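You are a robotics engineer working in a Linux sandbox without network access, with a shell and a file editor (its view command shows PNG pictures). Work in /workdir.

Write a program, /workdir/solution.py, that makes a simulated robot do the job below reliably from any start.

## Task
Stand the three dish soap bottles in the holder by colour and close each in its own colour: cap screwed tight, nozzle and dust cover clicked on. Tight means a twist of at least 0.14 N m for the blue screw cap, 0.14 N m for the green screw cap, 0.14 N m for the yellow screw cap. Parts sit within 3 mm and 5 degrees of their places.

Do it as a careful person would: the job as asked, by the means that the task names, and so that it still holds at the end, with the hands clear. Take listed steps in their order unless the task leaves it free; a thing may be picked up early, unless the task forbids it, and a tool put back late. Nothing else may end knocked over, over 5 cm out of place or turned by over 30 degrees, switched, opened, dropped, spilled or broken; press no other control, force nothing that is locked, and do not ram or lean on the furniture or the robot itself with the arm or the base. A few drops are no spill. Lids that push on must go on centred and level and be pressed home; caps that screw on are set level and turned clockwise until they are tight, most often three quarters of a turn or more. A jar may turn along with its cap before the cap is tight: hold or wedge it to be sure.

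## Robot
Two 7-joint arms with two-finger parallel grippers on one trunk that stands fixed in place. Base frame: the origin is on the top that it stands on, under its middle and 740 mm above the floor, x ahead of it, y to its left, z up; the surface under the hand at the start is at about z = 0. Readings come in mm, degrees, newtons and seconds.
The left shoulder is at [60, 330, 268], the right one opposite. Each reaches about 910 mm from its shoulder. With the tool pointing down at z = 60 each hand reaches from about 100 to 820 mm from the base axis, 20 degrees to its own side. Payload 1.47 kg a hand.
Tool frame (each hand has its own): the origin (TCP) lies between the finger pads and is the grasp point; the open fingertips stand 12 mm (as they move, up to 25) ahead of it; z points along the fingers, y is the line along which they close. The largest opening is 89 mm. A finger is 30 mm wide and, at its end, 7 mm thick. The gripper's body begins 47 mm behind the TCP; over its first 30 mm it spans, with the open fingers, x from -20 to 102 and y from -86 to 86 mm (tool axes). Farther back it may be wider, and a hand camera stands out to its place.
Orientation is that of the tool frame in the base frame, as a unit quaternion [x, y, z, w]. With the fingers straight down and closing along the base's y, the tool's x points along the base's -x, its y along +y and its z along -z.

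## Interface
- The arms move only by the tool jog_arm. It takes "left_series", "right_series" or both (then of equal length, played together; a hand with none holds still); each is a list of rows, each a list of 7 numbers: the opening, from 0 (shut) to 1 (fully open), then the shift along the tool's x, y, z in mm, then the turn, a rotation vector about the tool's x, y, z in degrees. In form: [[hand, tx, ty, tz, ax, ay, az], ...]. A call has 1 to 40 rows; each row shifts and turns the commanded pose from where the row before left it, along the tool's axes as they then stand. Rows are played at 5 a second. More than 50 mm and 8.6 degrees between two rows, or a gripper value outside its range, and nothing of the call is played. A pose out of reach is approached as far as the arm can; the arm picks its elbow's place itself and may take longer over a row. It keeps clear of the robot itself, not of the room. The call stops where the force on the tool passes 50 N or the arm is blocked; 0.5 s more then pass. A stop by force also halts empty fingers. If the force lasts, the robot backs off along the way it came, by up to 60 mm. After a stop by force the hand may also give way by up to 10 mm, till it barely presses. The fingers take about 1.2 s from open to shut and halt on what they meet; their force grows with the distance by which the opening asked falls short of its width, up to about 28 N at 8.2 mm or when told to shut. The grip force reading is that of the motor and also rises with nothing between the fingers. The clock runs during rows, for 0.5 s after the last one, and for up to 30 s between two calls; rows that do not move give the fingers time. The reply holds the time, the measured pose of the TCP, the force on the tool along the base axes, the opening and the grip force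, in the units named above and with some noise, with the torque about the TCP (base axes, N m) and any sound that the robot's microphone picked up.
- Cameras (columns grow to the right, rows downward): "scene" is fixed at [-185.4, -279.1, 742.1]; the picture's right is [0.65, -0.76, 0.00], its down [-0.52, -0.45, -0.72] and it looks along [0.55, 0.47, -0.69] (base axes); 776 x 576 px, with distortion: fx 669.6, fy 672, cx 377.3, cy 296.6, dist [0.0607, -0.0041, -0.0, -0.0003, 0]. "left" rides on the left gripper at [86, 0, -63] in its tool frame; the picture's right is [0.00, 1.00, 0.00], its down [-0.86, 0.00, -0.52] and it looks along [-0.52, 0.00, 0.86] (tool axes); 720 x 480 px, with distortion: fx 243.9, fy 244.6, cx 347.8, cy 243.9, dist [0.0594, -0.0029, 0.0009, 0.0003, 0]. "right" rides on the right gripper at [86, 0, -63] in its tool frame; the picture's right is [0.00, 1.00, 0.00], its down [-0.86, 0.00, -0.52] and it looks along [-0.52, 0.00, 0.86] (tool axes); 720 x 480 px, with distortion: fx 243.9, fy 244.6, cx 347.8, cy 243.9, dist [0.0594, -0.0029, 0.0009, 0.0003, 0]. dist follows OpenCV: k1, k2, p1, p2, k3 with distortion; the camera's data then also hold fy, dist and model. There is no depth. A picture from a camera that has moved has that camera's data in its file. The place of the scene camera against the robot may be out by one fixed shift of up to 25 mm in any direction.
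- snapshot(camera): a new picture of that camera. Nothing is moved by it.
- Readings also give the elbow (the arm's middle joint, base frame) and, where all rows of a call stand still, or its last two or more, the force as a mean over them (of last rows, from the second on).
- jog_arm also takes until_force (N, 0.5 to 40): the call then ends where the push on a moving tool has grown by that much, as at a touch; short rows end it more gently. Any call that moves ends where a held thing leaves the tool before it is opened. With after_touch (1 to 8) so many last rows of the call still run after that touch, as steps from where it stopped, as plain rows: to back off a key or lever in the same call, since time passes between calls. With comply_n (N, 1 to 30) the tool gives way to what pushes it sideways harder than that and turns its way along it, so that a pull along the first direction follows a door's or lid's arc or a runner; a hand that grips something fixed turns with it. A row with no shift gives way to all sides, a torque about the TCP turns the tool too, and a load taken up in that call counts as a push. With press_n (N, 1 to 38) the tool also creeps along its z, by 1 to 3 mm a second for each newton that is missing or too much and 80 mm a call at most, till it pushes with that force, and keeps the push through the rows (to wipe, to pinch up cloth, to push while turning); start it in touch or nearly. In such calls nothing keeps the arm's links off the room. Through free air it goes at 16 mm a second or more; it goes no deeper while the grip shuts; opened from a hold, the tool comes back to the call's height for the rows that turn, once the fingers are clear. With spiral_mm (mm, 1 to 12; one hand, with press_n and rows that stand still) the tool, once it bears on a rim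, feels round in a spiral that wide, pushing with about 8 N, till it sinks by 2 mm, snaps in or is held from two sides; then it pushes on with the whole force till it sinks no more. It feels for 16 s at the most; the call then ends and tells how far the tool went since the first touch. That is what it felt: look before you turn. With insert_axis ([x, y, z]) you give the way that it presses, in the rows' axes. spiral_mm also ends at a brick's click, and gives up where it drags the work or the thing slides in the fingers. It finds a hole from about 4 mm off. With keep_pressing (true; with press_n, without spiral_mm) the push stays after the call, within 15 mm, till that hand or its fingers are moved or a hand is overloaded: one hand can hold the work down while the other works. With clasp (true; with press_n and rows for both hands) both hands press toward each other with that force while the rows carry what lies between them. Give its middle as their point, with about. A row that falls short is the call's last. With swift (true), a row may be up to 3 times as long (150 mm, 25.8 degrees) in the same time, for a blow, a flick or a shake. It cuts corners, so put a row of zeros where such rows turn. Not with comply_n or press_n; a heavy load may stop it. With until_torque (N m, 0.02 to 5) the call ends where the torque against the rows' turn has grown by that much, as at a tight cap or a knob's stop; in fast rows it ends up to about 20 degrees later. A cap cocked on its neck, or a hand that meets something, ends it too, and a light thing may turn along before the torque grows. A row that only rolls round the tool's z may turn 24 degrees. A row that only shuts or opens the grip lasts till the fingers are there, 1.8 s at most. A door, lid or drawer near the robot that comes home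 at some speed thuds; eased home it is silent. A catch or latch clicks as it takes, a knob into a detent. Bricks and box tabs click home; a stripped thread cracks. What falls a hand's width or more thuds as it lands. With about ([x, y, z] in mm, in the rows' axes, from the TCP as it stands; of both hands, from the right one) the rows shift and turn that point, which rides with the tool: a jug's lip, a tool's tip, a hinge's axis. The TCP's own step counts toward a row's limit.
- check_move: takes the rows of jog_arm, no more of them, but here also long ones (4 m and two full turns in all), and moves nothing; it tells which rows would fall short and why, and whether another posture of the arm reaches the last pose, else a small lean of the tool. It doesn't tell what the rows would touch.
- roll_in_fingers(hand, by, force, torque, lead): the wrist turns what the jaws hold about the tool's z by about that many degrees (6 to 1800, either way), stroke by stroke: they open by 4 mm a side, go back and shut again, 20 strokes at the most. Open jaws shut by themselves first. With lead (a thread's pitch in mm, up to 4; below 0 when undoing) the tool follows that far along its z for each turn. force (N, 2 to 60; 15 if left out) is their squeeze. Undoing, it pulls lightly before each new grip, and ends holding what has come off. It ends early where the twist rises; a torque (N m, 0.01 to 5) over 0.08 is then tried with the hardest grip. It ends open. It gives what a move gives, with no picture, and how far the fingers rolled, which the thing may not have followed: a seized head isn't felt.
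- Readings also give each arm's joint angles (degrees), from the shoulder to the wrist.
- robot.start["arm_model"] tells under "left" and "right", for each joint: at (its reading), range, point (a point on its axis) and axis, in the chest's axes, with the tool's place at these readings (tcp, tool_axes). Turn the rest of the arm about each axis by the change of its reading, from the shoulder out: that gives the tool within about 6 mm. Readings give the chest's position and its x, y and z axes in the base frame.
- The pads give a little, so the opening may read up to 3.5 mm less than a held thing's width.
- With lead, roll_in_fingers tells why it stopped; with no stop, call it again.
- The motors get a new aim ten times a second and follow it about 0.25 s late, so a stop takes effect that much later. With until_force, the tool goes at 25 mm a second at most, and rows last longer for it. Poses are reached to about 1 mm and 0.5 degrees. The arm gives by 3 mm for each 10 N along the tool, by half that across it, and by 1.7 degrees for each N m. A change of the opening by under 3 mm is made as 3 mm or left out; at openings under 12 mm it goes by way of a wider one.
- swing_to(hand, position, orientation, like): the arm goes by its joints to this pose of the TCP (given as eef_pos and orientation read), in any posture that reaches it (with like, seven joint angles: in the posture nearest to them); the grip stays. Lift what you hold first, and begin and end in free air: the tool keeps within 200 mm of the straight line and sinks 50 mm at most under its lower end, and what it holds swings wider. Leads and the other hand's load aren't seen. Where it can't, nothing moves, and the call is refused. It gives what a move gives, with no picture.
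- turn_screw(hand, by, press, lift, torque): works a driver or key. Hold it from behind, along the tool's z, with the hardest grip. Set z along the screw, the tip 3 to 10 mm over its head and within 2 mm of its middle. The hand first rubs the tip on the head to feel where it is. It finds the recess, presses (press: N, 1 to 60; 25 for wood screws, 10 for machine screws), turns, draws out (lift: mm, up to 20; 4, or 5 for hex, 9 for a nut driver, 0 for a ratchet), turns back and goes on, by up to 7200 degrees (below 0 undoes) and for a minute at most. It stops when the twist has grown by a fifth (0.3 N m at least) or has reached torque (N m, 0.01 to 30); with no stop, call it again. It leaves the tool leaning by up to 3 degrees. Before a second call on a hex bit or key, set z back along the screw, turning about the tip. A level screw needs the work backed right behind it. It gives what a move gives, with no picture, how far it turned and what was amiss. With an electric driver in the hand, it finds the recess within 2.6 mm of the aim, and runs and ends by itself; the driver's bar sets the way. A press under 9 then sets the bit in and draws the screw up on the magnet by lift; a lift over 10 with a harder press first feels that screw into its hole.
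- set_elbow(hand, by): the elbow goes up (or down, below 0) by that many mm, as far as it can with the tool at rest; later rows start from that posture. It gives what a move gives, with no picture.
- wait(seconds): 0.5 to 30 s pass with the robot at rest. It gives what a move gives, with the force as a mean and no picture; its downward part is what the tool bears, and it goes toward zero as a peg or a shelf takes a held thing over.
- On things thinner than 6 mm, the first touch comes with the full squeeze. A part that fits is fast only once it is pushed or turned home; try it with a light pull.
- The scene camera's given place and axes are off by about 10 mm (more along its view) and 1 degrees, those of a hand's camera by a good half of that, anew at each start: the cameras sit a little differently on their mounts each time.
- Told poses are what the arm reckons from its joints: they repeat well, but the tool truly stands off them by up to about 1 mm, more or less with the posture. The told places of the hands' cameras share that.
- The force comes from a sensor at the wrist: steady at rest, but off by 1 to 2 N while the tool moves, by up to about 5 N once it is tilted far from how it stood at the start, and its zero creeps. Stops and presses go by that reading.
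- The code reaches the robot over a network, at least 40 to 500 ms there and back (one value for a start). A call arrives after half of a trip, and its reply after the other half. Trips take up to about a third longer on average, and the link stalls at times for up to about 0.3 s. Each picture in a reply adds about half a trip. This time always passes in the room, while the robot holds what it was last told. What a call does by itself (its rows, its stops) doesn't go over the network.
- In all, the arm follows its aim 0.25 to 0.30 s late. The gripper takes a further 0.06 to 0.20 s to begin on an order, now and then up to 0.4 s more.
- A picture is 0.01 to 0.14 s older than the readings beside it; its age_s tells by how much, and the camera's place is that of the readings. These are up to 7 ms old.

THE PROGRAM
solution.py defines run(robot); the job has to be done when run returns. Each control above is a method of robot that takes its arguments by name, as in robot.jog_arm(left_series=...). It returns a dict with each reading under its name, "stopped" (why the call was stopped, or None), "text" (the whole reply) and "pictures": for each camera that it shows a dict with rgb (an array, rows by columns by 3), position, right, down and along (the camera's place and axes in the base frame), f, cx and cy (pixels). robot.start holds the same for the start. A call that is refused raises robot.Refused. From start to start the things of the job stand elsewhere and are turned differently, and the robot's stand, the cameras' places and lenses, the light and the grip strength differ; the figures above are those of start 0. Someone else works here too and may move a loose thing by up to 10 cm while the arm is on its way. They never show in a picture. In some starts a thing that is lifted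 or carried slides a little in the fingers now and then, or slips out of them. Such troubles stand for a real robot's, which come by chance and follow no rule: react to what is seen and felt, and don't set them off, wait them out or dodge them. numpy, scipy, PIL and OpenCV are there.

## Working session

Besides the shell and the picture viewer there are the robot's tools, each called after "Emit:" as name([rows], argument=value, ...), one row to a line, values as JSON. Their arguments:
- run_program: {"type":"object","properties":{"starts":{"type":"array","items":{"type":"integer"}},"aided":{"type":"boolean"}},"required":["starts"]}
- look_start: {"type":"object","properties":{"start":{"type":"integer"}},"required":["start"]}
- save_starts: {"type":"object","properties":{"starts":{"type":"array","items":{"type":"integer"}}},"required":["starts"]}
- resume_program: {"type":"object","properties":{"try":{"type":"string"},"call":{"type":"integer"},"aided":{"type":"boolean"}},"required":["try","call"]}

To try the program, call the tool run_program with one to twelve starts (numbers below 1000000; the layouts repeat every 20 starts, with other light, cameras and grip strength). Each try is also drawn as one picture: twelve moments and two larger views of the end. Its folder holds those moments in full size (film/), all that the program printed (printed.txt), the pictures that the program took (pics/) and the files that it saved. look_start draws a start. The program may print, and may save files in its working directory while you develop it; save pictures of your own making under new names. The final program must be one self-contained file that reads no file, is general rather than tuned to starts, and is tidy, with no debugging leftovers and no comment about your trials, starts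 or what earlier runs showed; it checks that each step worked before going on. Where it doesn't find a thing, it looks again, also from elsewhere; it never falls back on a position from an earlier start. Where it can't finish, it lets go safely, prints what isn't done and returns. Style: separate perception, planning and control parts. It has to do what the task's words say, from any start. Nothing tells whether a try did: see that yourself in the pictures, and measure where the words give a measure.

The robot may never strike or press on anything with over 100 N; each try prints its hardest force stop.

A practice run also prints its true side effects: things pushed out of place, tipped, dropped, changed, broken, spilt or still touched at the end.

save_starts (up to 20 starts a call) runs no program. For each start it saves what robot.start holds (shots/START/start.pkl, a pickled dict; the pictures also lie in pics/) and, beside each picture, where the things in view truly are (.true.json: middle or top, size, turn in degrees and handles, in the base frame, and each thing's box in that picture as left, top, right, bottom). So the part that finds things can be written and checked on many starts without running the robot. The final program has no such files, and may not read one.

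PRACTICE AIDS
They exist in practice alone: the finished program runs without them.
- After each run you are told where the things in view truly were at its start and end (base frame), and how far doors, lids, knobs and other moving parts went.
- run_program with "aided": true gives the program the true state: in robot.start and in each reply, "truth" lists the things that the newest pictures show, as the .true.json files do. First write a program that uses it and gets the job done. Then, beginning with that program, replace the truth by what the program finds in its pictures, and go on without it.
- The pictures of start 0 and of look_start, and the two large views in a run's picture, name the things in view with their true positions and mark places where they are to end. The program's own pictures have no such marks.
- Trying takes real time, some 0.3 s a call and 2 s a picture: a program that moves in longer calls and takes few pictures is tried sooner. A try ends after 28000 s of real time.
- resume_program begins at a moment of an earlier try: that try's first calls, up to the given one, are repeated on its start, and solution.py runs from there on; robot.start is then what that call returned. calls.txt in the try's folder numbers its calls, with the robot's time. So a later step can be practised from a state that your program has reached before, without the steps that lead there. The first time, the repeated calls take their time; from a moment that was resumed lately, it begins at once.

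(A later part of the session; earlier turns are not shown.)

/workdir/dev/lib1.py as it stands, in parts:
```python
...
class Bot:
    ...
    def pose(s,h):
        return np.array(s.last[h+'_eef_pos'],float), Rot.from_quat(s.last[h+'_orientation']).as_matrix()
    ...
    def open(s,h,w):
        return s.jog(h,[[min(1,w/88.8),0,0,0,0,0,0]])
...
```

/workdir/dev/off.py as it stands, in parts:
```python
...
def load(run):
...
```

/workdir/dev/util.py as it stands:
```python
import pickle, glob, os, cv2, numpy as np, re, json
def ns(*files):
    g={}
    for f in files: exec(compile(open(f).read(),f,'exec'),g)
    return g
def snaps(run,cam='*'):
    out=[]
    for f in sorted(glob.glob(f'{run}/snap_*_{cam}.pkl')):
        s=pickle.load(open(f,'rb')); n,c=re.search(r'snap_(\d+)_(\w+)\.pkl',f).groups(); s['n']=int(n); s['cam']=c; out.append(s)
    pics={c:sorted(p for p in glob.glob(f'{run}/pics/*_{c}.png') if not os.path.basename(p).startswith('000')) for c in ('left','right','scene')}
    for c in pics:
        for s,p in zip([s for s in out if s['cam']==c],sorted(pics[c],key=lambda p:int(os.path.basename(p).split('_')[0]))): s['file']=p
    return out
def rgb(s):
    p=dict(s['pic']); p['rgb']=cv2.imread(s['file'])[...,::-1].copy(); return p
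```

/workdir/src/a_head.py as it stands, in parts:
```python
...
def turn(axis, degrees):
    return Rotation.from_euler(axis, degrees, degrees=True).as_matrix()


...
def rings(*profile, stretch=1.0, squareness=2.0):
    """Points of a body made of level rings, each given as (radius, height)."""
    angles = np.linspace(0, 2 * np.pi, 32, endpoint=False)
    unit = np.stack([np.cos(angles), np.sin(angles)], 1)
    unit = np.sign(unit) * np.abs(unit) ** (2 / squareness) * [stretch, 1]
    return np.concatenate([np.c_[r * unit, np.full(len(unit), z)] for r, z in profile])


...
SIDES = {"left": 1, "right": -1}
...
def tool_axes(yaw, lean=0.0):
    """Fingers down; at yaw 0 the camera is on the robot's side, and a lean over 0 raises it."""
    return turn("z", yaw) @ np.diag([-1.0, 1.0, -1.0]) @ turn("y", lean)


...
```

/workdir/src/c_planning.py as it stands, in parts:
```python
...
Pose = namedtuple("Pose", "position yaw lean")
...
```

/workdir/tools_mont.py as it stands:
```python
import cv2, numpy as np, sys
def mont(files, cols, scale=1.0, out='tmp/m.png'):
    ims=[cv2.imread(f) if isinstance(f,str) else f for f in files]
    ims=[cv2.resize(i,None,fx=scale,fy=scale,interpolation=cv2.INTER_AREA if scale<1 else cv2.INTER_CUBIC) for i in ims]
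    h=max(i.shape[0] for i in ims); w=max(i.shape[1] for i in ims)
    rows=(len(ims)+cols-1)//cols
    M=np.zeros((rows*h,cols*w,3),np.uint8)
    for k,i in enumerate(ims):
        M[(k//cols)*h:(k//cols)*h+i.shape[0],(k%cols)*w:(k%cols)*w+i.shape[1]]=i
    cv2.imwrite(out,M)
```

View /workdir/tmp/a.png

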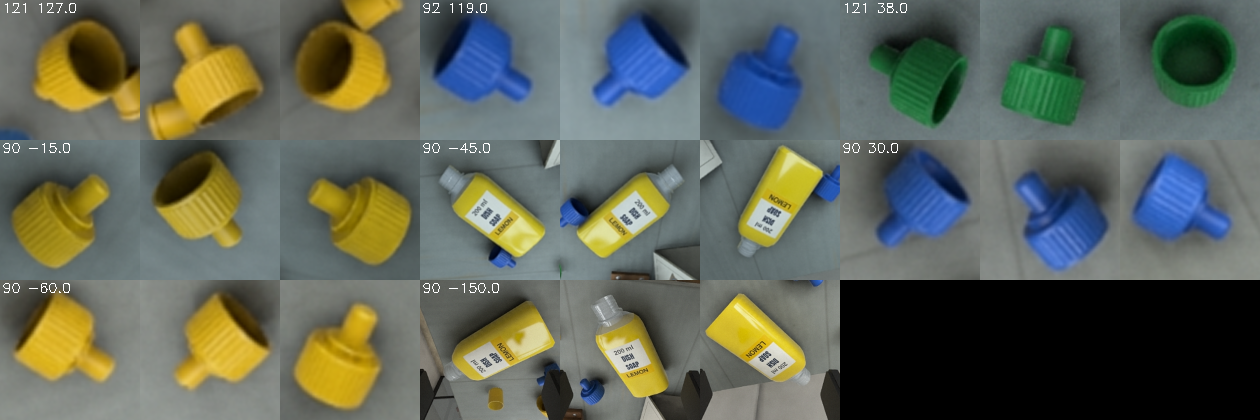

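```bash
cd /workdir && python3 - <<'E'
p='src/a_head.py'; s=open(p).read()
s=s.replace('''    return Rotation.from_euler(axis, degrees, degrees=True).as_matrix()
''','''    """The rotation about the y or z axis."""
    cos, sin = np.cos(np.radians(degrees)), np.sin(np.radians(degrees))
    if axis == "y":
        return np.array([[cos, 0, sin], [0, 1, 0], [-sin, 0, cos]])
    return np.array([[cos, -sin, 0], [sin, cos, 0], [0, 0, 1]])


def unit(vector):
    return vector / max(np.linalg.norm(vector), 1e-9)


def bearing(vector):
    return np.degrees(np.arctan2(vector[1], vector[0]))
''')
s=s.replace('''    unit = np.stack([np.cos(angles), np.sin(angles)], 1)
    unit = np.sign(unit) * np.abs(unit) ** (2 / squareness) * [stretch, 1]
    return np.concatenate([np.c_[r * unit, np.full(len(unit), z)] for r, z in profile])''','''    ring = np.stack([np.cos(angles), np.sin(angles)], 1)
    ring = np.sign(ring) * np.abs(ring) ** (2 / squareness) * [stretch, 1]
    return np.concatenate([np.c_[r * ring, np.full(len(ring), z)] for r, z in profile])''')
open(p,'w').write(s)
E
cat > tmp/post.py <<'E'
SHOULDERS = {side: np.array([60.0, 330.0 * sign, 268.0]) for side, sign in SIDES.items()}
UPPER_ARM, FOREARM, WRIST_OFFSET, HAND_LENGTH = 297.7, 351.2, 76.0, 247.0
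UPPER_ARM_CRANK, FOREARM_CRANK = 10.15, 12.75
Posture = namedtuple("Posture", "joints elbow wrist")
def posture(side, pose):
    """How the arm takes a pose with its elbow straight up."""
    shoulder, axes = SHOULDERS[side], tool_axes(pose.yaw, pose.lean)
    flange = pose.position - HAND_LENGTH * axes[:, 2] - shoulder
    forearm = unit(flange * [1, 1, 0])
    for _ in range(6):
        offset = unit(forearm - forearm @ axes[:, 2] * axes[:, 2])
        wrist = flange - WRIST_OFFSET * offset
        plane, span = turn("z", bearing(wrist)), np.linalg.norm(wrist)
        pitch = np.degrees(np.arccos(wrist[2] / span))
        back, ahead = (np.degrees(np.arccos(np.clip((a * a + span ** 2 - b * b) / (2 * a * span), -1, 1)))
                       for a, b in ((UPPER_ARM, FOREARM), (FOREARM, UPPER_ARM)))
        frame = plane @ turn("y", pitch + ahead + FOREARM_CRANK)
        forearm = frame[:, 2]
    tool = axes[:, 2] @ frame
    joints = np.array([bearing(wrist), pitch - back - UPPER_ARM_CRANK, 0,
                       back + ahead + UPPER_ARM_CRANK + FOREARM_CRANK, bearing(tool),
                       np.degrees(np.arccos(tool[2])), bearing(offset @ axes)])
    joints[::2] *= -SIDES[side]
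    return Posture(joints, shoulder + UPPER_ARM * (plane @ turn("y", pitch - back))[:, 2], shoulder + wrist)
E
python3 - <<'E'
exec(open('/workdir/dev/off.py').read()); exec(open('/workdir/tmp/post.py').read())
n=0
for f in sorted(glob.glob('runs/022_start*/snap_*.pkl'))+sorted(glob.glob('runs/018_start*/snap_*.pkl')):
    d=pickle.load(open(f,'rb')); h=f.split('_')[-1][:-4]; st=d['state']; q=np.array(st[h+'_joint angles']); A=Rotation.from_quat(st[h+'_orientation']).as_matrix()
    P=Pose(np.array(st[h+'_eef_pos']),np.degrees(np.arctan2(-A[0,1],A[1,1])),np.degrees(np.arctan2(A[2,0],-A[2,2])))
    if abs(P.lean)>10 and abs(q[2])<8:
        n+=1
        if n%9==0: r=posture(h,P); print(h[0],round(P.lean),q.round(),r.joints.round(),(r.elbow-st[h+'_elbow']).round())
t=time.time(); [posture(h,P) for _ in range(100)]; print((time.time()-t)*10,'ms')
E
```

```text
Traceback (most recent call last):
  File "<stdin>", line 8, in <module>
  File "<string>", line 13, in posture
TypeError: bearing() missing 1 required positional argument: 'position'
```

```bash
cd /workdir && ls && wc -l src/*.py dev/* && cat build.sh && cat src/a_head.py
```

```text
__pycache__
build.sh
dev
pics
runs
shots
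solution.py
src
start0
tmp
tools_mont.py
  159 src/a_head.py
  380 src/b_perception.py
  184 src/c_planning.py
  148 src/d_arm.py
  334 src/e_job.py
   38 dev/ba.py
   35 dev/cam.py
  110 dev/core.py
   53 dev/debug.py
   40 dev/lay_job.py
    3 dev/lg.sh
   40 dev/lib0.py
   53 dev/lib1.py
   18 dev/lying.py
   12 dev/near.py
   21 dev/near_job.py
   30 dev/off.py
   36 dev/reach_job.py
   14 dev/survey_job.py
   18 dev/t1.py
   35 dev/t2.py
    9 dev/t3.py
    2 dev/taps.sh
   15 dev/util.py
 1787 total
#!/bin/bash
cd /workdir
if [ "$1" = final ]; then cat src/[a-e]_*.py | grep -v '# dev$' > solution.py; else cat src/[a-e]_*.py dev/debug.py > solution.py; fi
python3 -m py_compile solution.py && wc -l solution.py
"""Stand three dish soap bottles in their holder and close each with cap, nozzle and dust cover.

Lengths are in mm, angles in degrees, forces in N, and places in the robot's base frame.
"""
from collections import namedtuple
from functools import cache, cached_property
from itertools import permutations, product

import cv2
import numpy as np
from scipy.optimize import least_squares
from scipy.spatial import cKDTree
from scipy.spatial.transform import Rotation


# ---------------------------------------------------------------------------------------------
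# Shapes of the things and of the hand
# ---------------------------------------------------------------------------------------------

def turn(axis, degrees):
    """The rotation about the y or z axis."""
    cos, sin = np.cos(np.radians(degrees)), np.sin(np.radians(degrees))
    if axis == "y":
        return np.array([[cos, 0, sin], [0, 1, 0], [-sin, 0, cos]])
    return np.array([[cos, -sin, 0], [sin, cos, 0], [0, 0, 1]])


def unit(vector):
    return vector / max(np.linalg.norm(vector), 1e-9)


def bearing(vector):
    return np.degrees(np.arctan2(vector[1], vector[0]))


def wrap(degrees, period=360.0):
    return (degrees + period / 2) % period - period / 2


def block(xs, ys, zs):
    return np.stack(np.meshgrid(xs, ys, zs, indexing="ij"), -1).reshape(-1, 3).astype(float)


def rings(*profile, stretch=1.0, squareness=2.0):
    """Points of a body made of level rings, each given as (radius, height)."""
    angles = np.linspace(0, 2 * np.pi, 32, endpoint=False)
    ring = np.stack([np.cos(angles), np.sin(angles)], 1)
    ring = np.sign(ring) * np.abs(ring) ** (2 / squareness) * [stretch, 1]
    return np.concatenate([np.c_[r * ring, np.full(len(ring), z)] for r, z in profile])


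def column(radius, low, high, **form):
    return rings(*[(radius, z) for z in np.linspace(low, high, int((high - low) / 10) + 2)], **form)


COLOURS = ("blue", "green", "yellow")
SIDES = {"left": 1, "right": -1}

# The parts in the order of assembly. "grip" is the height over its foot at which the pads hold a
# part, "play" how much wider the fingers open for it, and "seat" the height of its foot when fitted.
Part = namedtuple("Part", "name width height grip play seat")
PARTS = {
    "bottle": Part("bottle", 36, 138, 96, 26, 8),
    "cap": Part("screw cap", 31, 36, 17, 18, 130),
    "nozzle": Part("nozzle", 17, 17, 16, 18, 152),
    "cover": Part("dust cover", 26, 25, 19.5, 18, 149),
}
POCKET_PITCH = 84.5

# The coloured part of each thing as convex pieces, with the origin under its middle.
SHAPES = {
    "holder": [block((-30, 30), (-125, 125), (1.3, 40)), block((-30, 30), (-140, 140), (1.3, 8))],
    "bottle": [rings((16.3, 3), (17.0, 6), (17.0, 100), stretch=1.59, squareness=4.5)],
    "cap": [rings((15.2, 0.6), (15.2, 18)), rings((11, 10), (11, 21.5)),
            rings((5.1, 10), (5.1, 35.5))],
    "nozzle": [rings((8.3, 0.6), (8.3, 17))],
    "cover": [rings((12.2, 0.2), (12.2, 24.4))],
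}

# Points all over each thing, which the hand has to keep clear of.
BODIES = {
    "holder": np.r_[block(np.linspace(-30, 30, 11), np.linspace(-125, 125, 41), (0, 13, 27, 40)),
                    block(np.linspace(-30, 30, 11), (-140, -132, 132, 140), (0, 10))],
    "bottle": np.r_[column(18, 0, 112, stretch=1.56, squareness=4.5), column(14, 120, 138)],
    "cap": np.r_[column(15.5, 0, 18), column(11, 21, 22), column(5, 28, 36)],
    "nozzle": column(8.5, 0, 17),
    "cover": column(13, 0, 25),
}

FULL_OPENING = 88.8
WRIST_BLOCKS = [((-38, 38), (-52, 52), (-150, -77)), ((-46, 46), (-46, 46), (-330, -150)),
                ((20, 108), (-25, 25), (-150, -47))]


def tip_reach(opening):
    """How far the fingertips stand ahead of the TCP; the fingers swing on 55 mm links."""
    return np.sqrt(55.0 ** 2 - (opening / 2 - 9.0) ** 2) - 30.3


def hand_blocks(opening):
    """The gripper's front and its fingers as boxes (x, y and z ranges) in the tool frame."""
    tip, half = tip_reach(opening), opening / 2
    blocks = [((-22, 22), (-50, 50), (-150, -47))]
    for s in (-1, 1):
        blocks += [((-15, 15), (s * half, s * (half + 8)), (tip - 62, tip)),
                   ((-15, 15), (s * half, s * (half + 14)), (tip - 62, tip - 20)),
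                   ((-18, 18), (s * half, s * (half + 26)), (-80, tip - 45)),
                   ((-18, 18), (s * half, s * (half + 42)), (-110, -47))]
    return blocks


def tool_axes(yaw, lean=0.0):
    """Fingers down; at yaw 0 the camera is on the robot's side, and a lean over 0 raises it."""
    return turn("z", yaw) @ np.diag([-1.0, 1.0, -1.0]) @ turn("y", lean)


class Thing:
    def __init__(self, kind, colour, position, axes=np.eye(3)):
        self.kind, self.colour = kind, colour
        self.position, self.axes = np.array(position, float), axes

    @property
    def yaw(self):
        return np.degrees(np.arctan2(-self.axes[0, 1], self.axes[1, 1]))

    @property
    def is_upright(self):
        return self.axes[2, 2] > 0.9

    @property
    def middle(self):
        return self.place((0, 0, PARTS[self.kind].height / 2))

    @property
    def is_round(self):
        return self.kind != "bottle" and abs(self.axes[2, 2]) > 0.9

    def place(self, points):
        return np.asarray(points, float) @ self.axes.T + self.position

    def pieces(self):
        return [self.place(piece) for piece in SHAPES[self.kind]]

    def body(self):
        return self.place(BODIES[self.kind])

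    def carried(self, position=np.zeros(3), axes=np.eye(3)):
        """This thing, given in a frame with that pose, in the outer frame."""
        return Thing(self.kind, self.colour, position + axes @ self.position, axes @ self.axes)

    def relative_to(self, position, axes):
        return self.carried(-axes.T @ position, axes.T)


def resting(kind, colour, spot, axes=np.eye(3)):
    """A thing that rests on the table with these axes and its middle over that spot."""
    thing = Thing(kind, colour, (0, 0, 0), axes)
    thing.position = np.r_[spot[:2] - thing.middle[:2], -thing.body()[:, 2].min()]
    return thing
```

```bash
cd /workdir && cat src/c_planning.py && cat src/d_arm.py
```

```text
# ---------------------------------------------------------------------------------------------
# Planning
# ---------------------------------------------------------------------------------------------

Pose = namedtuple("Pose", "position yaw lean")
Grasp = namedtuple("Grasp", "side pose opening clearance cost")
CLUTTER_HEIGHTS = np.arange(10, 270, 25)
CLEAR_HEIGHT = 340
COLUMN_RADIUS = 70
# The leans that keep the camera and the wrist off the table.
LEAN_RANGE = (-30, 60)
# How nearly upright (as a cosine) a part has to be let go to settle on its foot.
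STANDS_FROM = {"bottle": 0.995, "cap": 0.85, "nozzle": 0.95, "cover": 0.95}
HAND_POINTS = np.concatenate([block(*[np.linspace(*ends, 3) for ends in ranges])
                              for ranges in hand_blocks(50) + WRIST_BLOCKS])


def hand_gaps(points, pose, opening):
    """How far each point is from the hand; below zero inside it."""
    local = ((points - pose.position) @ tool_axes(pose.yaw, pose.lean))[:, None]
    boxes = np.sort(np.array(hand_blocks(opening) + WRIST_BLOCKS, float), axis=2)
    outside = np.maximum(boxes[..., 0] - local, local - boxes[..., 1])
    return (np.linalg.norm(np.maximum(outside, 0), axis=2) + np.minimum(outside.max(2), 0)).min(1)


def nearby(points, position, radius):
    return points[np.linalg.norm(points[:, :2] - position[:2], axis=1) < radius]


def bearing(shoulder, position):
    dx, dy = np.asarray(position[:2]) - shoulder
    return np.degrees(np.arctan2(dy, dx))


def wrist(pose):
    return pose.position - 250 * tool_axes(pose.yaw, pose.lean)[:, 2]


def at_height(pose, height):
    return pose._replace(position=np.r_[pose.position[:2], height])


def tip_drop(lean, width):
    """How far the fingertips' lowest corner is under the TCP."""
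    return tip_reach(width) * np.cos(np.radians(lean)) + 15 * abs(np.sin(np.radians(lean)))


def pinching(point, yaw, lean, width):
    """The pose that brings the pads to a point, raised if the fingertips would meet the table."""
    position = point - (tip_reach(width) - 12) * tool_axes(yaw, lean)[:, 2]
    return Pose(np.r_[position[:2], max(position[2], tip_drop(lean, width) + 3.5)], yaw, lean)


def ways_to_take(thing):
    """Ways to take a thing, as (pose, opening, cost)."""
    part = PARTS[thing.kind]
    point, leans = np.r_[thing.position[:2], part.grip], (0, 20, -20, 35)
    if thing.is_round:
        yaws = range(0, 360, 10)
    elif thing.is_upright:
        yaws = thing.yaw + np.arange(0, 360, 90)
    else:
        point = thing.place((0, 0, min(part.grip, part.height - 6, 80)))
        yaws = bearing((0, 0), thing.axes[:, 2]) + np.array([0, 180])
    if not thing.is_upright:
        leans += LEAN_RANGE
    ways = []
    for yaw, lean in product(yaws, leans):
        held = thing.relative_to(point, tool_axes(yaw, lean))
        width = np.ptp(held.body()[:, 1])
        gain = uprightness(held, lean_to_put_down(held)) - thing.axes[2, 2]
        cost = 1.5 * abs(lean) if thing.is_upright else abs(lean) / 3 + 100 * (gain < 0.5)
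        ways.append((pinching(point, yaw, lean, width), min(width + part.play, 80),
                     cost + width - part.width))
    return ways


def uprightness(held, lean):
    return (tool_axes(0, lean) @ held.axes)[2, 2]


def lean_to_put_down(held):
    """The lean that stands the held thing up, or else lays it level."""
    low, high = LEAN_RANGE
    leans = np.arange(low, high + 6, 1.0)
    ups = np.array([uprightness(held, lean) for lean in leans])
    return leans[np.argmax(ups) if ups.max() > STANDS_FROM[held.kind] else np.argmin(np.abs(ups))]


def putting(held, spot, yaw, lean):
    """The pose that rests the held thing on a spot, or the fingertips if they reach farther."""
    axes, width = tool_axes(yaw, lean), np.ptp(held.body()[:, 1])
    position = resting(held.kind, held.colour, spot, axes @ held.axes).position - axes @ held.position
    return Pose(np.r_[position[:2], max(position[2], tip_drop(lean, width))], yaw, lean)


def column_gap(pose, shoulder):
    """How close the hand comes to the column under a shoulder, on its way in from the front."""
    offsets = (pose.position + HAND_POINTS @ tool_axes(pose.yaw, pose.lean).T)[:, :2] - shoulder
    return np.hypot(np.maximum(offsets[:, 0], 0), offsets[:, 1]).min() - COLUMN_RADIUS


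def arm_strain(side, pose, shoulders):
    """A cost for poses near the limits of an arm or close to the robot's own body."""
    low, high = (np.linalg.norm(wrist(each)[:2] - shoulders[side])
                 for each in (pose, staging(pose, shoulders)))
    roll = abs(wrap(pose.yaw - bearing(shoulders[side], wrist(pose)) - 180))
    gap = min(column_gap(pose, shoulder) for shoulder in shoulders.values())
    return (((low - 380) / 100) ** 2 + 2 * max(0, 215 - low) + 4 * max(0, high - 610)
            + max(0, 50 - gap) ** 2 / 12 + (roll / 110) ** 2 + 10 * max(0, roll - 155))


def rank_grasps(ways, others, clutter, shoulders):
    """The grasps of both hands, with those first that leave most room and suit the arm."""
    centre = ways[0][0].position
    solid = nearby(np.concatenate([other.body() for other in others]), centre, 220)
    unknown = np.array([(x, y, z) for x, y in nearby(clutter, centre, 150) for z in CLUTTER_HEIGHTS])
    unknown = unknown.reshape(-1, 3)
    grasps = []
    for pose, opening, cost in ways:
        clearance = hand_gaps(solid, pose, opening).min(initial=100)
        overlap = np.clip(12 - hand_gaps(unknown, pose, opening), 0, 15) @ np.exp(-unknown[:, 2] / 150)
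        cost += max(0, 18 - clearance) ** 2 / 8 + 300 * (clearance < 2) + 1.5 * np.sqrt(overlap)
        grasps += [Grasp(side, pose, opening, clearance, cost + arm_strain(side, pose, shoulders))
                   for side in SIDES]
    return sorted(grasps, key=lambda grasp: grasp.cost)


def unlike(grasps):
    """Leaves out each grasp that is much like an earlier one."""
    kept = []
    for grasp in grasps:
        if all((grasp.side, grasp.pose.lean) != (other.side, other.pose.lean)
               or abs(wrap(grasp.pose.yaw - other.pose.yaw)) > 25 for other in kept):
            kept.append(grasp)
    return kept


def staging(pose, shoulders):
    """The pose high over this one, drawn away from the robot's shoulders and mast."""
    position = np.r_[pose.position[:2], CLEAR_HEIGHT]
    for obstacle, room in [(at, 235) for at in shoulders.values()] + [(np.zeros(2), 170)]:
        across = position[1] - obstacle[1]
        if abs(across) < room:
            position[0] = max(position[0], obstacle[0] + np.sqrt(room ** 2 - across ** 2))
    return pose._replace(position=position)


def passing_height(start, goal, held, others, clutter):
    """The height of the TCP at which hand and held thing pass over all that is near the way."""
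    line = cKDTree(np.linspace(start.position, goal.position, 30)[:, :2])
    room = 130 + 250 * np.sin(np.radians(max(abs(start.lean), abs(goal.lean))))
    points = np.concatenate([other.body() for other in others])
    top = points[line.query(points[:, :2])[0] < room, 2].max(initial=0)
    if (line.query(clutter)[0] < 40).any():
        top = max(top, 160)
    below = max(-held.carried(axes=tool_axes(0, lean)).body()[:, 2].min()
                for lean in np.linspace(start.lean, goal.lean, 5))
    return max(top + max(below, 30) + 25, goal.position[2])


def free_spot(near, others, clutter, shoulders, side):
    """A place within easy reach, close to the given one, with room all round for the hand."""
    spots = block(np.arange(160, 460, 10), np.arange(-300, 301, 10), [0])
    room = cKDTree(clutter).query(spots[:, :2])[0] - 30
    for other in others:
        body = other.body()
        gaps = cKDTree(body[:, :2]).query(spots[:, :2])[0]
        room = np.minimum(room, gaps - 45 * (body[:, 2].max() > 60))
    reach = {name: np.linalg.norm(spots[:, :2] - at, axis=1) for name, at in shoulders.items()}
    cost = (np.linalg.norm(spots[:, :2] - near[:2], axis=1) + 20 * np.maximum(0, 50 - room)
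            + 10 * np.maximum(0, reach[side] - 560) + 10 * np.maximum(0, 240 - np.minimum(*reach.values())))
    return spots[np.argmin(cost)]


def search_pattern(spacing, layers):
    """Offsets on a triangular grid, from the middle outwards."""
    steps = range(-layers, layers + 1)
    grid = spacing * np.array([(i + j / 2, j * np.sqrt(0.75)) for i in steps for j in steps])
    distances = np.linalg.norm(grid, axis=1).round(3)
    order = np.lexsort((np.arctan2(grid[:, 1], grid[:, 0]), distances))
    return grid[order][distances[order] <= spacing * layers + 0.01]


# ---------------------------------------------------------------------------------------------
# Control
# ---------------------------------------------------------------------------------------------

class Setback(Exception):
    """A step didn't work."""


class Arm:
    """One arm. Rows are steps from the commanded pose, so that pose (the aim) is tracked here."""

    def __init__(self, robot, side):
        self.robot, self.side, self.sign = robot, side, SIDES[side]
        self.readings = robot.start
        self.shoulder = np.array(robot.start["arm_model"][side]["point"][0][:2])
        self.camera = Camera(robot.start["pictures"][side], self.position, self.axes)
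        self.held = None
        self.adopt_readings()

    def reading(self, name):
        return self.readings[f"{self.side}_{name}"]

    @property
    def position(self):
        return np.array(self.reading("eef_pos"), float)

    @property
    def axes(self):
        return Rotation.from_quat(self.reading("orientation")).as_matrix()

    @property
    def opening(self):
        return self.reading("gripper_width")

    @property
    def pace(self):
        """The length of a row in free air; a load is carried gently."""
        return 25 if self.held else 45

    def adopt_readings(self):
        """Takes the measured pose for the aim, where the robot itself has changed the aim."""
        axes = self.axes
        self.aim = Pose(self.position, np.degrees(np.arctan2(-axes[0, 1], axes[1, 1])),
                        np.degrees(np.arctan2(axes[2, 0], -axes[2, 2])))
        self.grip = min(1.0, self.opening / FULL_OPENING) if not self.held else 0.0

    def roll_at(self, pose):
        """The angle of the last joint at that pose."""
        return wrap(self.sign * (pose.yaw - bearing(self.shoulder, wrist(pose))) - 180)

    def rows_along(self, poses, step, angle_step=8.3):
        """Rows along straight lines, turning the way that keeps the last joint in its range."""
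        rows, start = [], self.aim
        axes = tool_axes(start.yaw, start.lean)
        for goal in poses:
            shift, angle = goal.position - start.position, wrap(goal.yaw - start.yaw)
            if abs(angle) > 5:
                angle += 360 * round((self.sign * (self.roll_at(goal) - self.roll_at(start)) - angle
                                      + bearing(self.shoulder, wrist(goal))
                                      - bearing(self.shoulder, wrist(start))) / 360)
            tilt = goal.lean - start.lean
            count = int(max(np.linalg.norm(shift) / step, np.hypot(angle, tilt) / angle_step)) + 1
            for share in np.arange(1, count + 1) / count:
                following = tool_axes(start.yaw + share * angle, start.lean + share * tilt)
                twist = Rotation.from_matrix(axes.T @ following).as_rotvec(degrees=True)
                rows.append([self.grip, *(axes.T @ shift / count), *twist])
                axes = following
            start = goal
        return np.array(rows).tolist()

    def rest_rows(self, count):
        return [[self.grip, 0, 0, 0, 0, 0, 0]] * count

    def jog(self, rows, **options):
        """Plays the rows and tells whether they were stopped."""
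        for first in range(0, len(rows), 40):
            self.readings = self.robot.jog_arm(**{f"{self.side}_series": rows[first:first + 40]},
                                               **options)
            if self.readings["stopped"]:
                return True
        return False

    def can_reach(self, poses):
        rows = self.rows_along(poses, self.pace)
        if len(rows) > 40:
            rows = self.rows_along(poses, 150, 45)
        reply = self.robot.check_move(**{f"{self.side}_series": rows})
        return "every row is in reach" in reply["text"]

    def follow(self, *poses):
        """Goes through poses in free air."""
        self.arrive(poses[-1], self.jog(self.rows_along(poses, self.pace) + self.rest_rows(1)))

    def arrive(self, pose, stopped):
        self.aim = pose
        if stopped or np.linalg.norm(self.position - pose.position) > 6:
            self.adopt_readings()
            self.check_hold()
            raise Setback(f"the {self.side} arm didn't get through")
        self.check_hold()

    def move(self, position):
        self.follow(self.aim._replace(position=np.array(position, float)))

    def rise(self, height):
        if height > self.aim.position[2]:
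            self.follow(at_height(self.aim, height))

    def swing(self, pose, shoulder_reversed=False):
        """Goes by the joints to a pose in the clear, with the elbow up; this also renews the aim."""
        heading = -self.sign * bearing(self.shoulder, wrist(pose))
        posture = [heading + 180, 10, -170] if shoulder_reversed else [heading, -15, 0]
        posture += [115, 0, 80, self.roll_at(pose)]
        orientation = Rotation.from_matrix(tool_axes(pose.yaw, pose.lean)).as_quat()
        try:
            self.readings = self.robot.swing_to(hand=self.side, position=pose.position.tolist(),
                                                orientation=orientation.tolist(),
                                                like=np.array(posture).tolist())
        except self.robot.Refused as refusal:
            raise Setback(f"the {self.side} arm can't swing there") from refusal
        self.arrive(pose, self.readings["stopped"])

    def lower(self, height, force, step=5.0):
        """Goes straight down to a height, or until it bears on something, and tells if it does."""
        goal = at_height(self.aim, height)
        touched = self.jog(self.rows_along([goal], step) + self.rest_rows(1), until_force=force)
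        self.aim = at_height(goal, self.position[2]) if touched else goal
        self.check_hold()
        return touched

    def set_opening(self, opening):
        self.grip = float(np.clip(opening / FULL_OPENING, 0, 1))
        self.jog(self.rest_rows(2))

    def release(self, opening):
        self.held = None
        self.set_opening(opening)

    def check_hold(self):
        if self.held and self.opening < 8:
            self.held = None
            raise Setback("it slipped out of the fingers")

    def look(self):
        picture = self.robot.snapshot(camera=self.side)["pictures"][self.side]
        return View(picture, self.camera, self.opening)
```

```bash
cd /workdir && cat src/e_job.py
```

```text
ATTEMPTS = 6

# Where the hands look from, as x, y towards the hand's own side, and yaw.
LOOKOUTS = [(380, 230, 180), (230, 110, 180), (300, 90, 0)]
MORE_LOOKOUTS = [(420, 60, 180), (330, 330, 270), (400, 330, 90), (260, 0, 90)]
# Where they look at the holder from, as the offset from its middle and yaw.
HOLDER_LOOKOUTS = [((-90, 0, 190), 0), ((0, -60, 165), 90), ((0, 0, 115), 90), ((0, 0, 165), 180),
                   ((0, 60, 165), 270)]

# The height of the rim that a part has to pass at its place, and how far under it the part's foot
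# is once it has found the way in. Then how to feel for it: force, step and spacing of the taps.
Entry = namedtuple("Entry", "rim depth force step spacing")
ENTRIES = {
    "bottle": Entry(40, 15, 7, 4, 3.0),
    "cap": Entry(146, 6.5, 3, 2, 2.0),
    "nozzle": Entry(166, 2.5, 3, 2, 1.8),
    "cover": Entry(169, 18.1, 3, 2, 1.8),
}


class Job:
    def __init__(self, robot):
        self.robot = robot
        self.arms = {side: Arm(robot, side) for side in SIDES}
        self.shoulders = {side: arm.shoulder for side, arm in self.arms.items()}
        self.holders, self.pockets = {}, {}
        self.loose, self.fitted = {}, {}
        self.clutter = np.zeros((0, 2))
        self.parked = set()

    def others(self, thing=None):
        known = [*self.holders.values()][:1] + [*self.loose.values(), *self.fitted.values()]
        return [other for other in known if other is not thing]

    # ----- Getting about -----

    def way_up(self, arm, height):
        """Poses that lead from the table up to a height, clear of the robot's own body."""
        poses = [at_height(arm.aim, max(arm.aim.position[2], 90))]
        return poses + [at_height(staging(arm.aim, self.shoulders), max(height, poses[0].position[2]))]

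    def travel(self, arm, pose):
        """Takes an empty hand over everything to a pose in the clear."""
        if arm.aim.position[2] < CLEAR_HEIGHT - 5:
            arm.follow(*self.way_up(arm, CLEAR_HEIGHT))
        arm.swing(pose)

    def park(self, arm):
        """Takes an arm aside. The left one also turns its bulging shoulder away from the work."""
        if arm.side not in self.parked:
            self.travel(arm, Pose(np.array([380.0, 620 * arm.sign, 380]), 180, 0))
            if arm.side == "left":
                arm.swing(arm.aim, shoulder_reversed=True)
            self.parked.add(arm.side)

    def use(self, side):
        """Gives that arm the table to itself."""
        for other in self.arms.values():
            if other.side != side:
                self.park(other)
        arm = self.arms[side]
        if side == "left" and side in self.parked:
            arm.swing(arm.aim)
        self.parked.discard(side)
        return arm

    def look_out(self, side, lookout):
        x, y, yaw = lookout
        arm = self.use(side)
        self.travel(arm, Pose(np.array([x, y * arm.sign, CLEAR_HEIGHT], float), yaw * arm.sign, 0))
        return arm.look()

    # ----- Getting to know the table -----

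    def survey(self):
        views = [view for side in SIDES for view in self.measure_holder(side)]
        self.pockets = read_labels(views, self.holders["left"])
        self.recognise(views, product(PARTS, COLOURS))
        self.clutter = find_clutter(views, self.others())

    def measure_holder(self, side):
        """Finds the holder with one hand and calibrates that hand's camera on it."""
        arm = self.arms[side]
        views = [self.look_out(side, lookout) for lookout in LOOKOUTS[:-1]]
        for lookout in LOOKOUTS[-1:] + MORE_LOOKOUTS:
            views.append(self.look_out(side, lookout))
            holder = find_holder(views[-1])
            if holder is None:
                continue
            for (x, y, z), yaw in HOLDER_LOOKOUTS:
                pose = Pose(holder.place((x, y * arm.sign, z)), holder.yaw + yaw * arm.sign, 0)
                arm.follow(at_height(arm.aim, max(arm.aim.position[2], 165)),
                           at_height(pose, max(z, 165)), pose)
                views.append(arm.look())
            quality = calibrate(arm.camera, views, holder)
            log("calib", side, quality, holder.position, holder.yaw, arm.camera.error.round(2).tolist())  # dev
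            if quality > 0.7:
                self.holders[side] = holder
                return views
        raise Setback("the holder wasn't found")

    def recognise(self, views, wanted):
        """Enters the wanted things where the views show them, the clearest first."""
        matches = sorted((find_thing(views, *name) for name in wanted), key=lambda match: -match[0])
        for weight, thing in matches:
            log("recognise", round(weight, 1), thing and (thing.kind, thing.colour, thing.position, round(thing.yaw)))  # dev
            if weight > 1.1 and all(np.linalg.norm(thing.position - other.position) > 12
                                    for other in self.loose.values()):
                self.loose[thing.kind, thing.colour] = thing

    def locate(self, name):
        """The loose thing's place; if that isn't known, both hands look for it."""
        views = []
        sides = sorted(SIDES, key=lambda side: side in self.parked)
        for lookouts, side in product((LOOKOUTS, MORE_LOOKOUTS), sides):
            if name not in self.loose:
                views += [self.look_out(side, lookout) for lookout in lookouts]
                self.recognise(views, [name])
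        if name not in self.loose:
            raise Setback("it is nowhere in sight")
        return self.loose[name]

    def confirm(self, view, thing):
        """Corrects the thing's place by a close view, and tells how far that moved it."""
        seen = refine([view], thing.carried(), (12, 6, 3, 2), 4.0)
        in_sight, share = agreement(view, seen)
        shift = np.linalg.norm(seen.position - thing.position)
        log("confirm", thing.kind, thing.colour, "sight %.2f share %.2f" % (in_sight, share), thing.position, seen.position, "yaw %.1f %.1f" % (thing.yaw, seen.yaw))  # dev
        if share < 0.55 or shift > 7:
            del self.loose[thing.kind, thing.colour]
            raise Setback("it isn't where it was")
        if thing.kind != "bottle" or shift > 3:
            thing.position, thing.axes = seen.position, seen.axes
        return shift

    # ----- Picking up and putting down -----

    def approach(self, thing):
        """Brings the hand that can best take the thing over it."""
        grasps = rank_grasps(ways_to_take(thing), self.others(thing), self.clutter, self.shoulders)
        over = thing.body()[:, 2].max() + 50
        for grasp in unlike(grasp for grasp in grasps if grasp.clearance > 0)[:12]:
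            log("grasp", grasp)  # dev
            arm = self.use(grasp.side)
            try:
                self.travel(arm, staging(grasp.pose, self.shoulders))
            except Setback:
                continue
            if arm.can_reach([at_height(grasp.pose, over), grasp.pose, at_height(grasp.pose, 90),
                              arm.aim]):
                arm.grip = grasp.opening / FULL_OPENING
                arm.follow(at_height(grasp.pose, over))
                return arm, grasp
        raise Setback("no hand can get at it")

    def pick(self, thing):
        arm, grasp = self.approach(thing)
        offset = grasp.pose.position - thing.position
        self.confirm(arm.look(), thing)
        arm.move(np.r_[(thing.position + offset)[:2], arm.aim.position[2] - 12])
        if arm.lower(grasp.pose.position[2], 5):
            del self.loose[thing.kind, thing.colour]
            raise Setback("the fingers met something")
        if self.confirm(arm.look(), thing) > 3:
            raise Setback("it has shifted")
        arm.set_opening(0)
        del self.loose[thing.kind, thing.colour]
        held = thing.relative_to(arm.position, arm.axes)
        held.position[1] = 0
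        width = np.ptp(held.body()[:, 1])
        log("held", held.position, width, arm.opening)  # dev
        if not -5 < arm.opening - width < 3:
            arm.release(grasp.opening)
            raise Setback("the grip missed it")
        arm.held = held
        log("in hand", measure_held(arm.look(), held))  # dev
        return arm

    def way_over(self, arm, goal):
        """Poses that take the held thing over whatever stands on the way to a goal."""
        height = passing_height(arm.aim, goal, arm.held, self.others(), self.clutter)
        poses = self.way_up(arm, height)
        x, y, z = poses[-1].position
        if x > goal.position[0]:
            poses.append(poses[-1]._replace(position=np.array([goal.position[0], y, z])))
        return poses + [at_height(goal, z), goal]

    def put_down(self, arm, keep_clear=(), lean=None):
        """Sets the held thing on a free spot, upright if the hand can lean that far."""
        held, others = arm.held, self.others() + list(keep_clear)
        lean = lean_to_put_down(held) if lean is None else lean
        spot = free_spot(arm.aim.position, others, self.clutter, self.shoulders, arm.side)
        ways = [(putting(held, spot, yaw, lean), arm.opening + 18, abs(wrap(yaw - arm.aim.yaw)) / 30)
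                for yaw in range(0, 360, 15)]
        grasps = rank_grasps(ways, others, self.clutter, self.shoulders)
        for pose in [grasp.pose for grasp in grasps if grasp.side == arm.side]:
            way = self.way_over(arm, at_height(pose, pose.position[2] + 20))
            log("put", pose)  # dev
            if arm.can_reach(way + [pose]):
                break
        else:
            raise Setback("there is no place to put it down")
        arm.follow(*way)
        arm.lower(pose.position[2] - 10, 4, 3)
        thing = held.carried(arm.position, arm.axes)
        arm.release(arm.opening + 18)
        self.loose[held.kind, held.colour] = resting(held.kind, held.colour, thing.middle, thing.axes)

    def clear_the_way(self):
        """Moves small parts that would be hard to get at once the bottles stand in the holder."""
        bottles = [self.place_of("left", kind, colour) for kind in PARTS for colour in COLOURS]
        for thing in [thing for thing in self.loose.values() if thing.kind != "bottle"]:
            costs = [rank_grasps(ways_to_take(thing), [self.holders["left"]] + extra, self.clutter,
                                 self.shoulders)[0].cost for extra in ([], bottles)]
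            log("way", thing.kind, thing.colour, np.array(costs))  # dev
            if costs[1] > costs[0] + 25:
                self.put_down(self.pick(thing), bottles)

    # ----- Assembling -----

    def place_of(self, side, kind, colour):
        holder = self.holders[side]
        return Thing(kind, colour, holder.place((0, self.pockets[colour], PARTS[kind].seat)),
                     turn("z", holder.yaw + 90))

    def over_place(self, arm, place, height):
        """The pose that holds the part with its foot at that height over its place."""
        yaw = self.holders[arm.side].yaw + 90 * arm.sign
        if place.kind == "bottle" and abs(arm.held.axes[0, 0]) < 0.7:
            yaw += 90 * arm.sign
        return Pose(np.r_[place.position[:2], height] - tool_axes(yaw) @ arm.held.position, yaw, 0)

    def feel_in(self, arm, place):
        """Taps round the place with the held part until the part finds its way in."""
        entry = ENTRIES[place.kind]
        start = self.over_place(arm, place, entry.rim + 8).position

        def tap(offset):
            arm.move(start + offset)
            arm.lower(start[2] - 14 - entry.rim + place.position[2], entry.force, entry.step)
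            return start[2] - 8 - arm.position[2]

        sag = 0.0
        if place.kind in ("nozzle", "cover"):
            sag = -tap(6 * arm.axes[:, 1] * [1, 1, 0])
            log("sag %.1f" % sag)  # dev
            arm.rise(start[2])
            if abs(sag) > 5:
                raise Setback("it has slid in the fingers")
        for offset in search_pattern(entry.spacing, 2):
            depth = tap(np.r_[offset, 0]) + sag
            log("tap", place.kind, offset, "depth %.1f" % depth, "off", (arm.position - start)[:2])  # dev
            if depth > entry.depth:
                return
            arm.rise(start[2])
        raise Setback("it didn't find its way in")

    def screw_on(self, arm):
        arm.held = None
        for _ in range(4):
            arm.readings = self.robot.roll_in_fingers(hand=arm.side, by=720, force=25, torque=0.2,
                                                      lead=3)
            arm.adopt_readings()
            if "twist at the wrist rose" in arm.readings["text"]:
                return
        raise Setback("it doesn't get tight")

    def press_top(self, arm, place, force):
        """Presses on the part with the shut fingertips and tells how far it stands too high."""
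        top = place.position[2] + PARTS[place.kind].height + tip_reach(0)
        arm.rise(top + 14)
        arm.set_opening(0)
        arm.move(np.r_[place.position[:2], top + 6])
        arm.lower(top - 14, force, 1.5)
        excess = arm.position[2] - top
        log("top", place.kind, place.colour, "%.1f" % excess)  # dev
        return excess

    def install(self, kind, colour):
        arm = self.pick(self.locate((kind, colour)))
        if abs(arm.aim.lean) > 2:
            self.put_down(arm)
            arm = self.pick(self.locate((kind, colour)))
        place = self.place_of(arm.side, kind, colour)
        arm.follow(*self.way_over(arm, self.over_place(arm, place, ENTRIES[kind].rim + 22)))
        view = arm.look()
        log("in hand", measure_held(view, arm.held))  # dev
        if kind in ("nozzle", "cover"):
            cap = refine([view], self.place_of(arm.side, "cap", colour), (8, 4, 2, 2), 3.0)
            log("cap at", (cap.position - place.position)[:2], agreement(view, cap))  # dev
            place.position[:2] = cap.position[:2]
        self.feel_in(arm, place)
        if kind == "cap":
            self.screw_on(arm)
        else:
            if kind != "bottle":
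                arm.lower(arm.held.position[2] + place.position[2] - 10, 14, 1.5)
                log("pushed %.1f" % (arm.position[2] - arm.held.position[2]))  # dev
            arm.release(arm.opening + 16)
        if abs(self.press_top(arm, place, 6 if kind in ("bottle", "cap") else 24)) > 2:
            raise Setback("it doesn't sit right")
        self.fitted[kind, colour] = place

    def recover(self):
        for arm in self.arms.values():
            if arm.held:
                self.put_down(arm)

    def work(self):
        self.survey()
        self.clear_the_way()
        failed = set()
        for kind, colour in product(PARTS, COLOURS):
            if colour in failed:
                continue
            for _ in range(ATTEMPTS):
                try:
                    self.recover()
                    log("=====", kind, colour); save_job(self)  # dev
                    self.install(kind, colour)
                    break
                except Setback as setback:
                    print(f"{colour} {PARTS[kind].name}: {setback}")
                    log("SETBACK", kind, colour, setback)  # dev
                    if "nowhere" in str(setback) or "sit right" in str(setback) or _ > 3:  # dev
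                        failed.add(colour); break  # dev
        for arm in self.arms.values():
            self.park(arm)


def run(robot):
    Job(robot).work()
```

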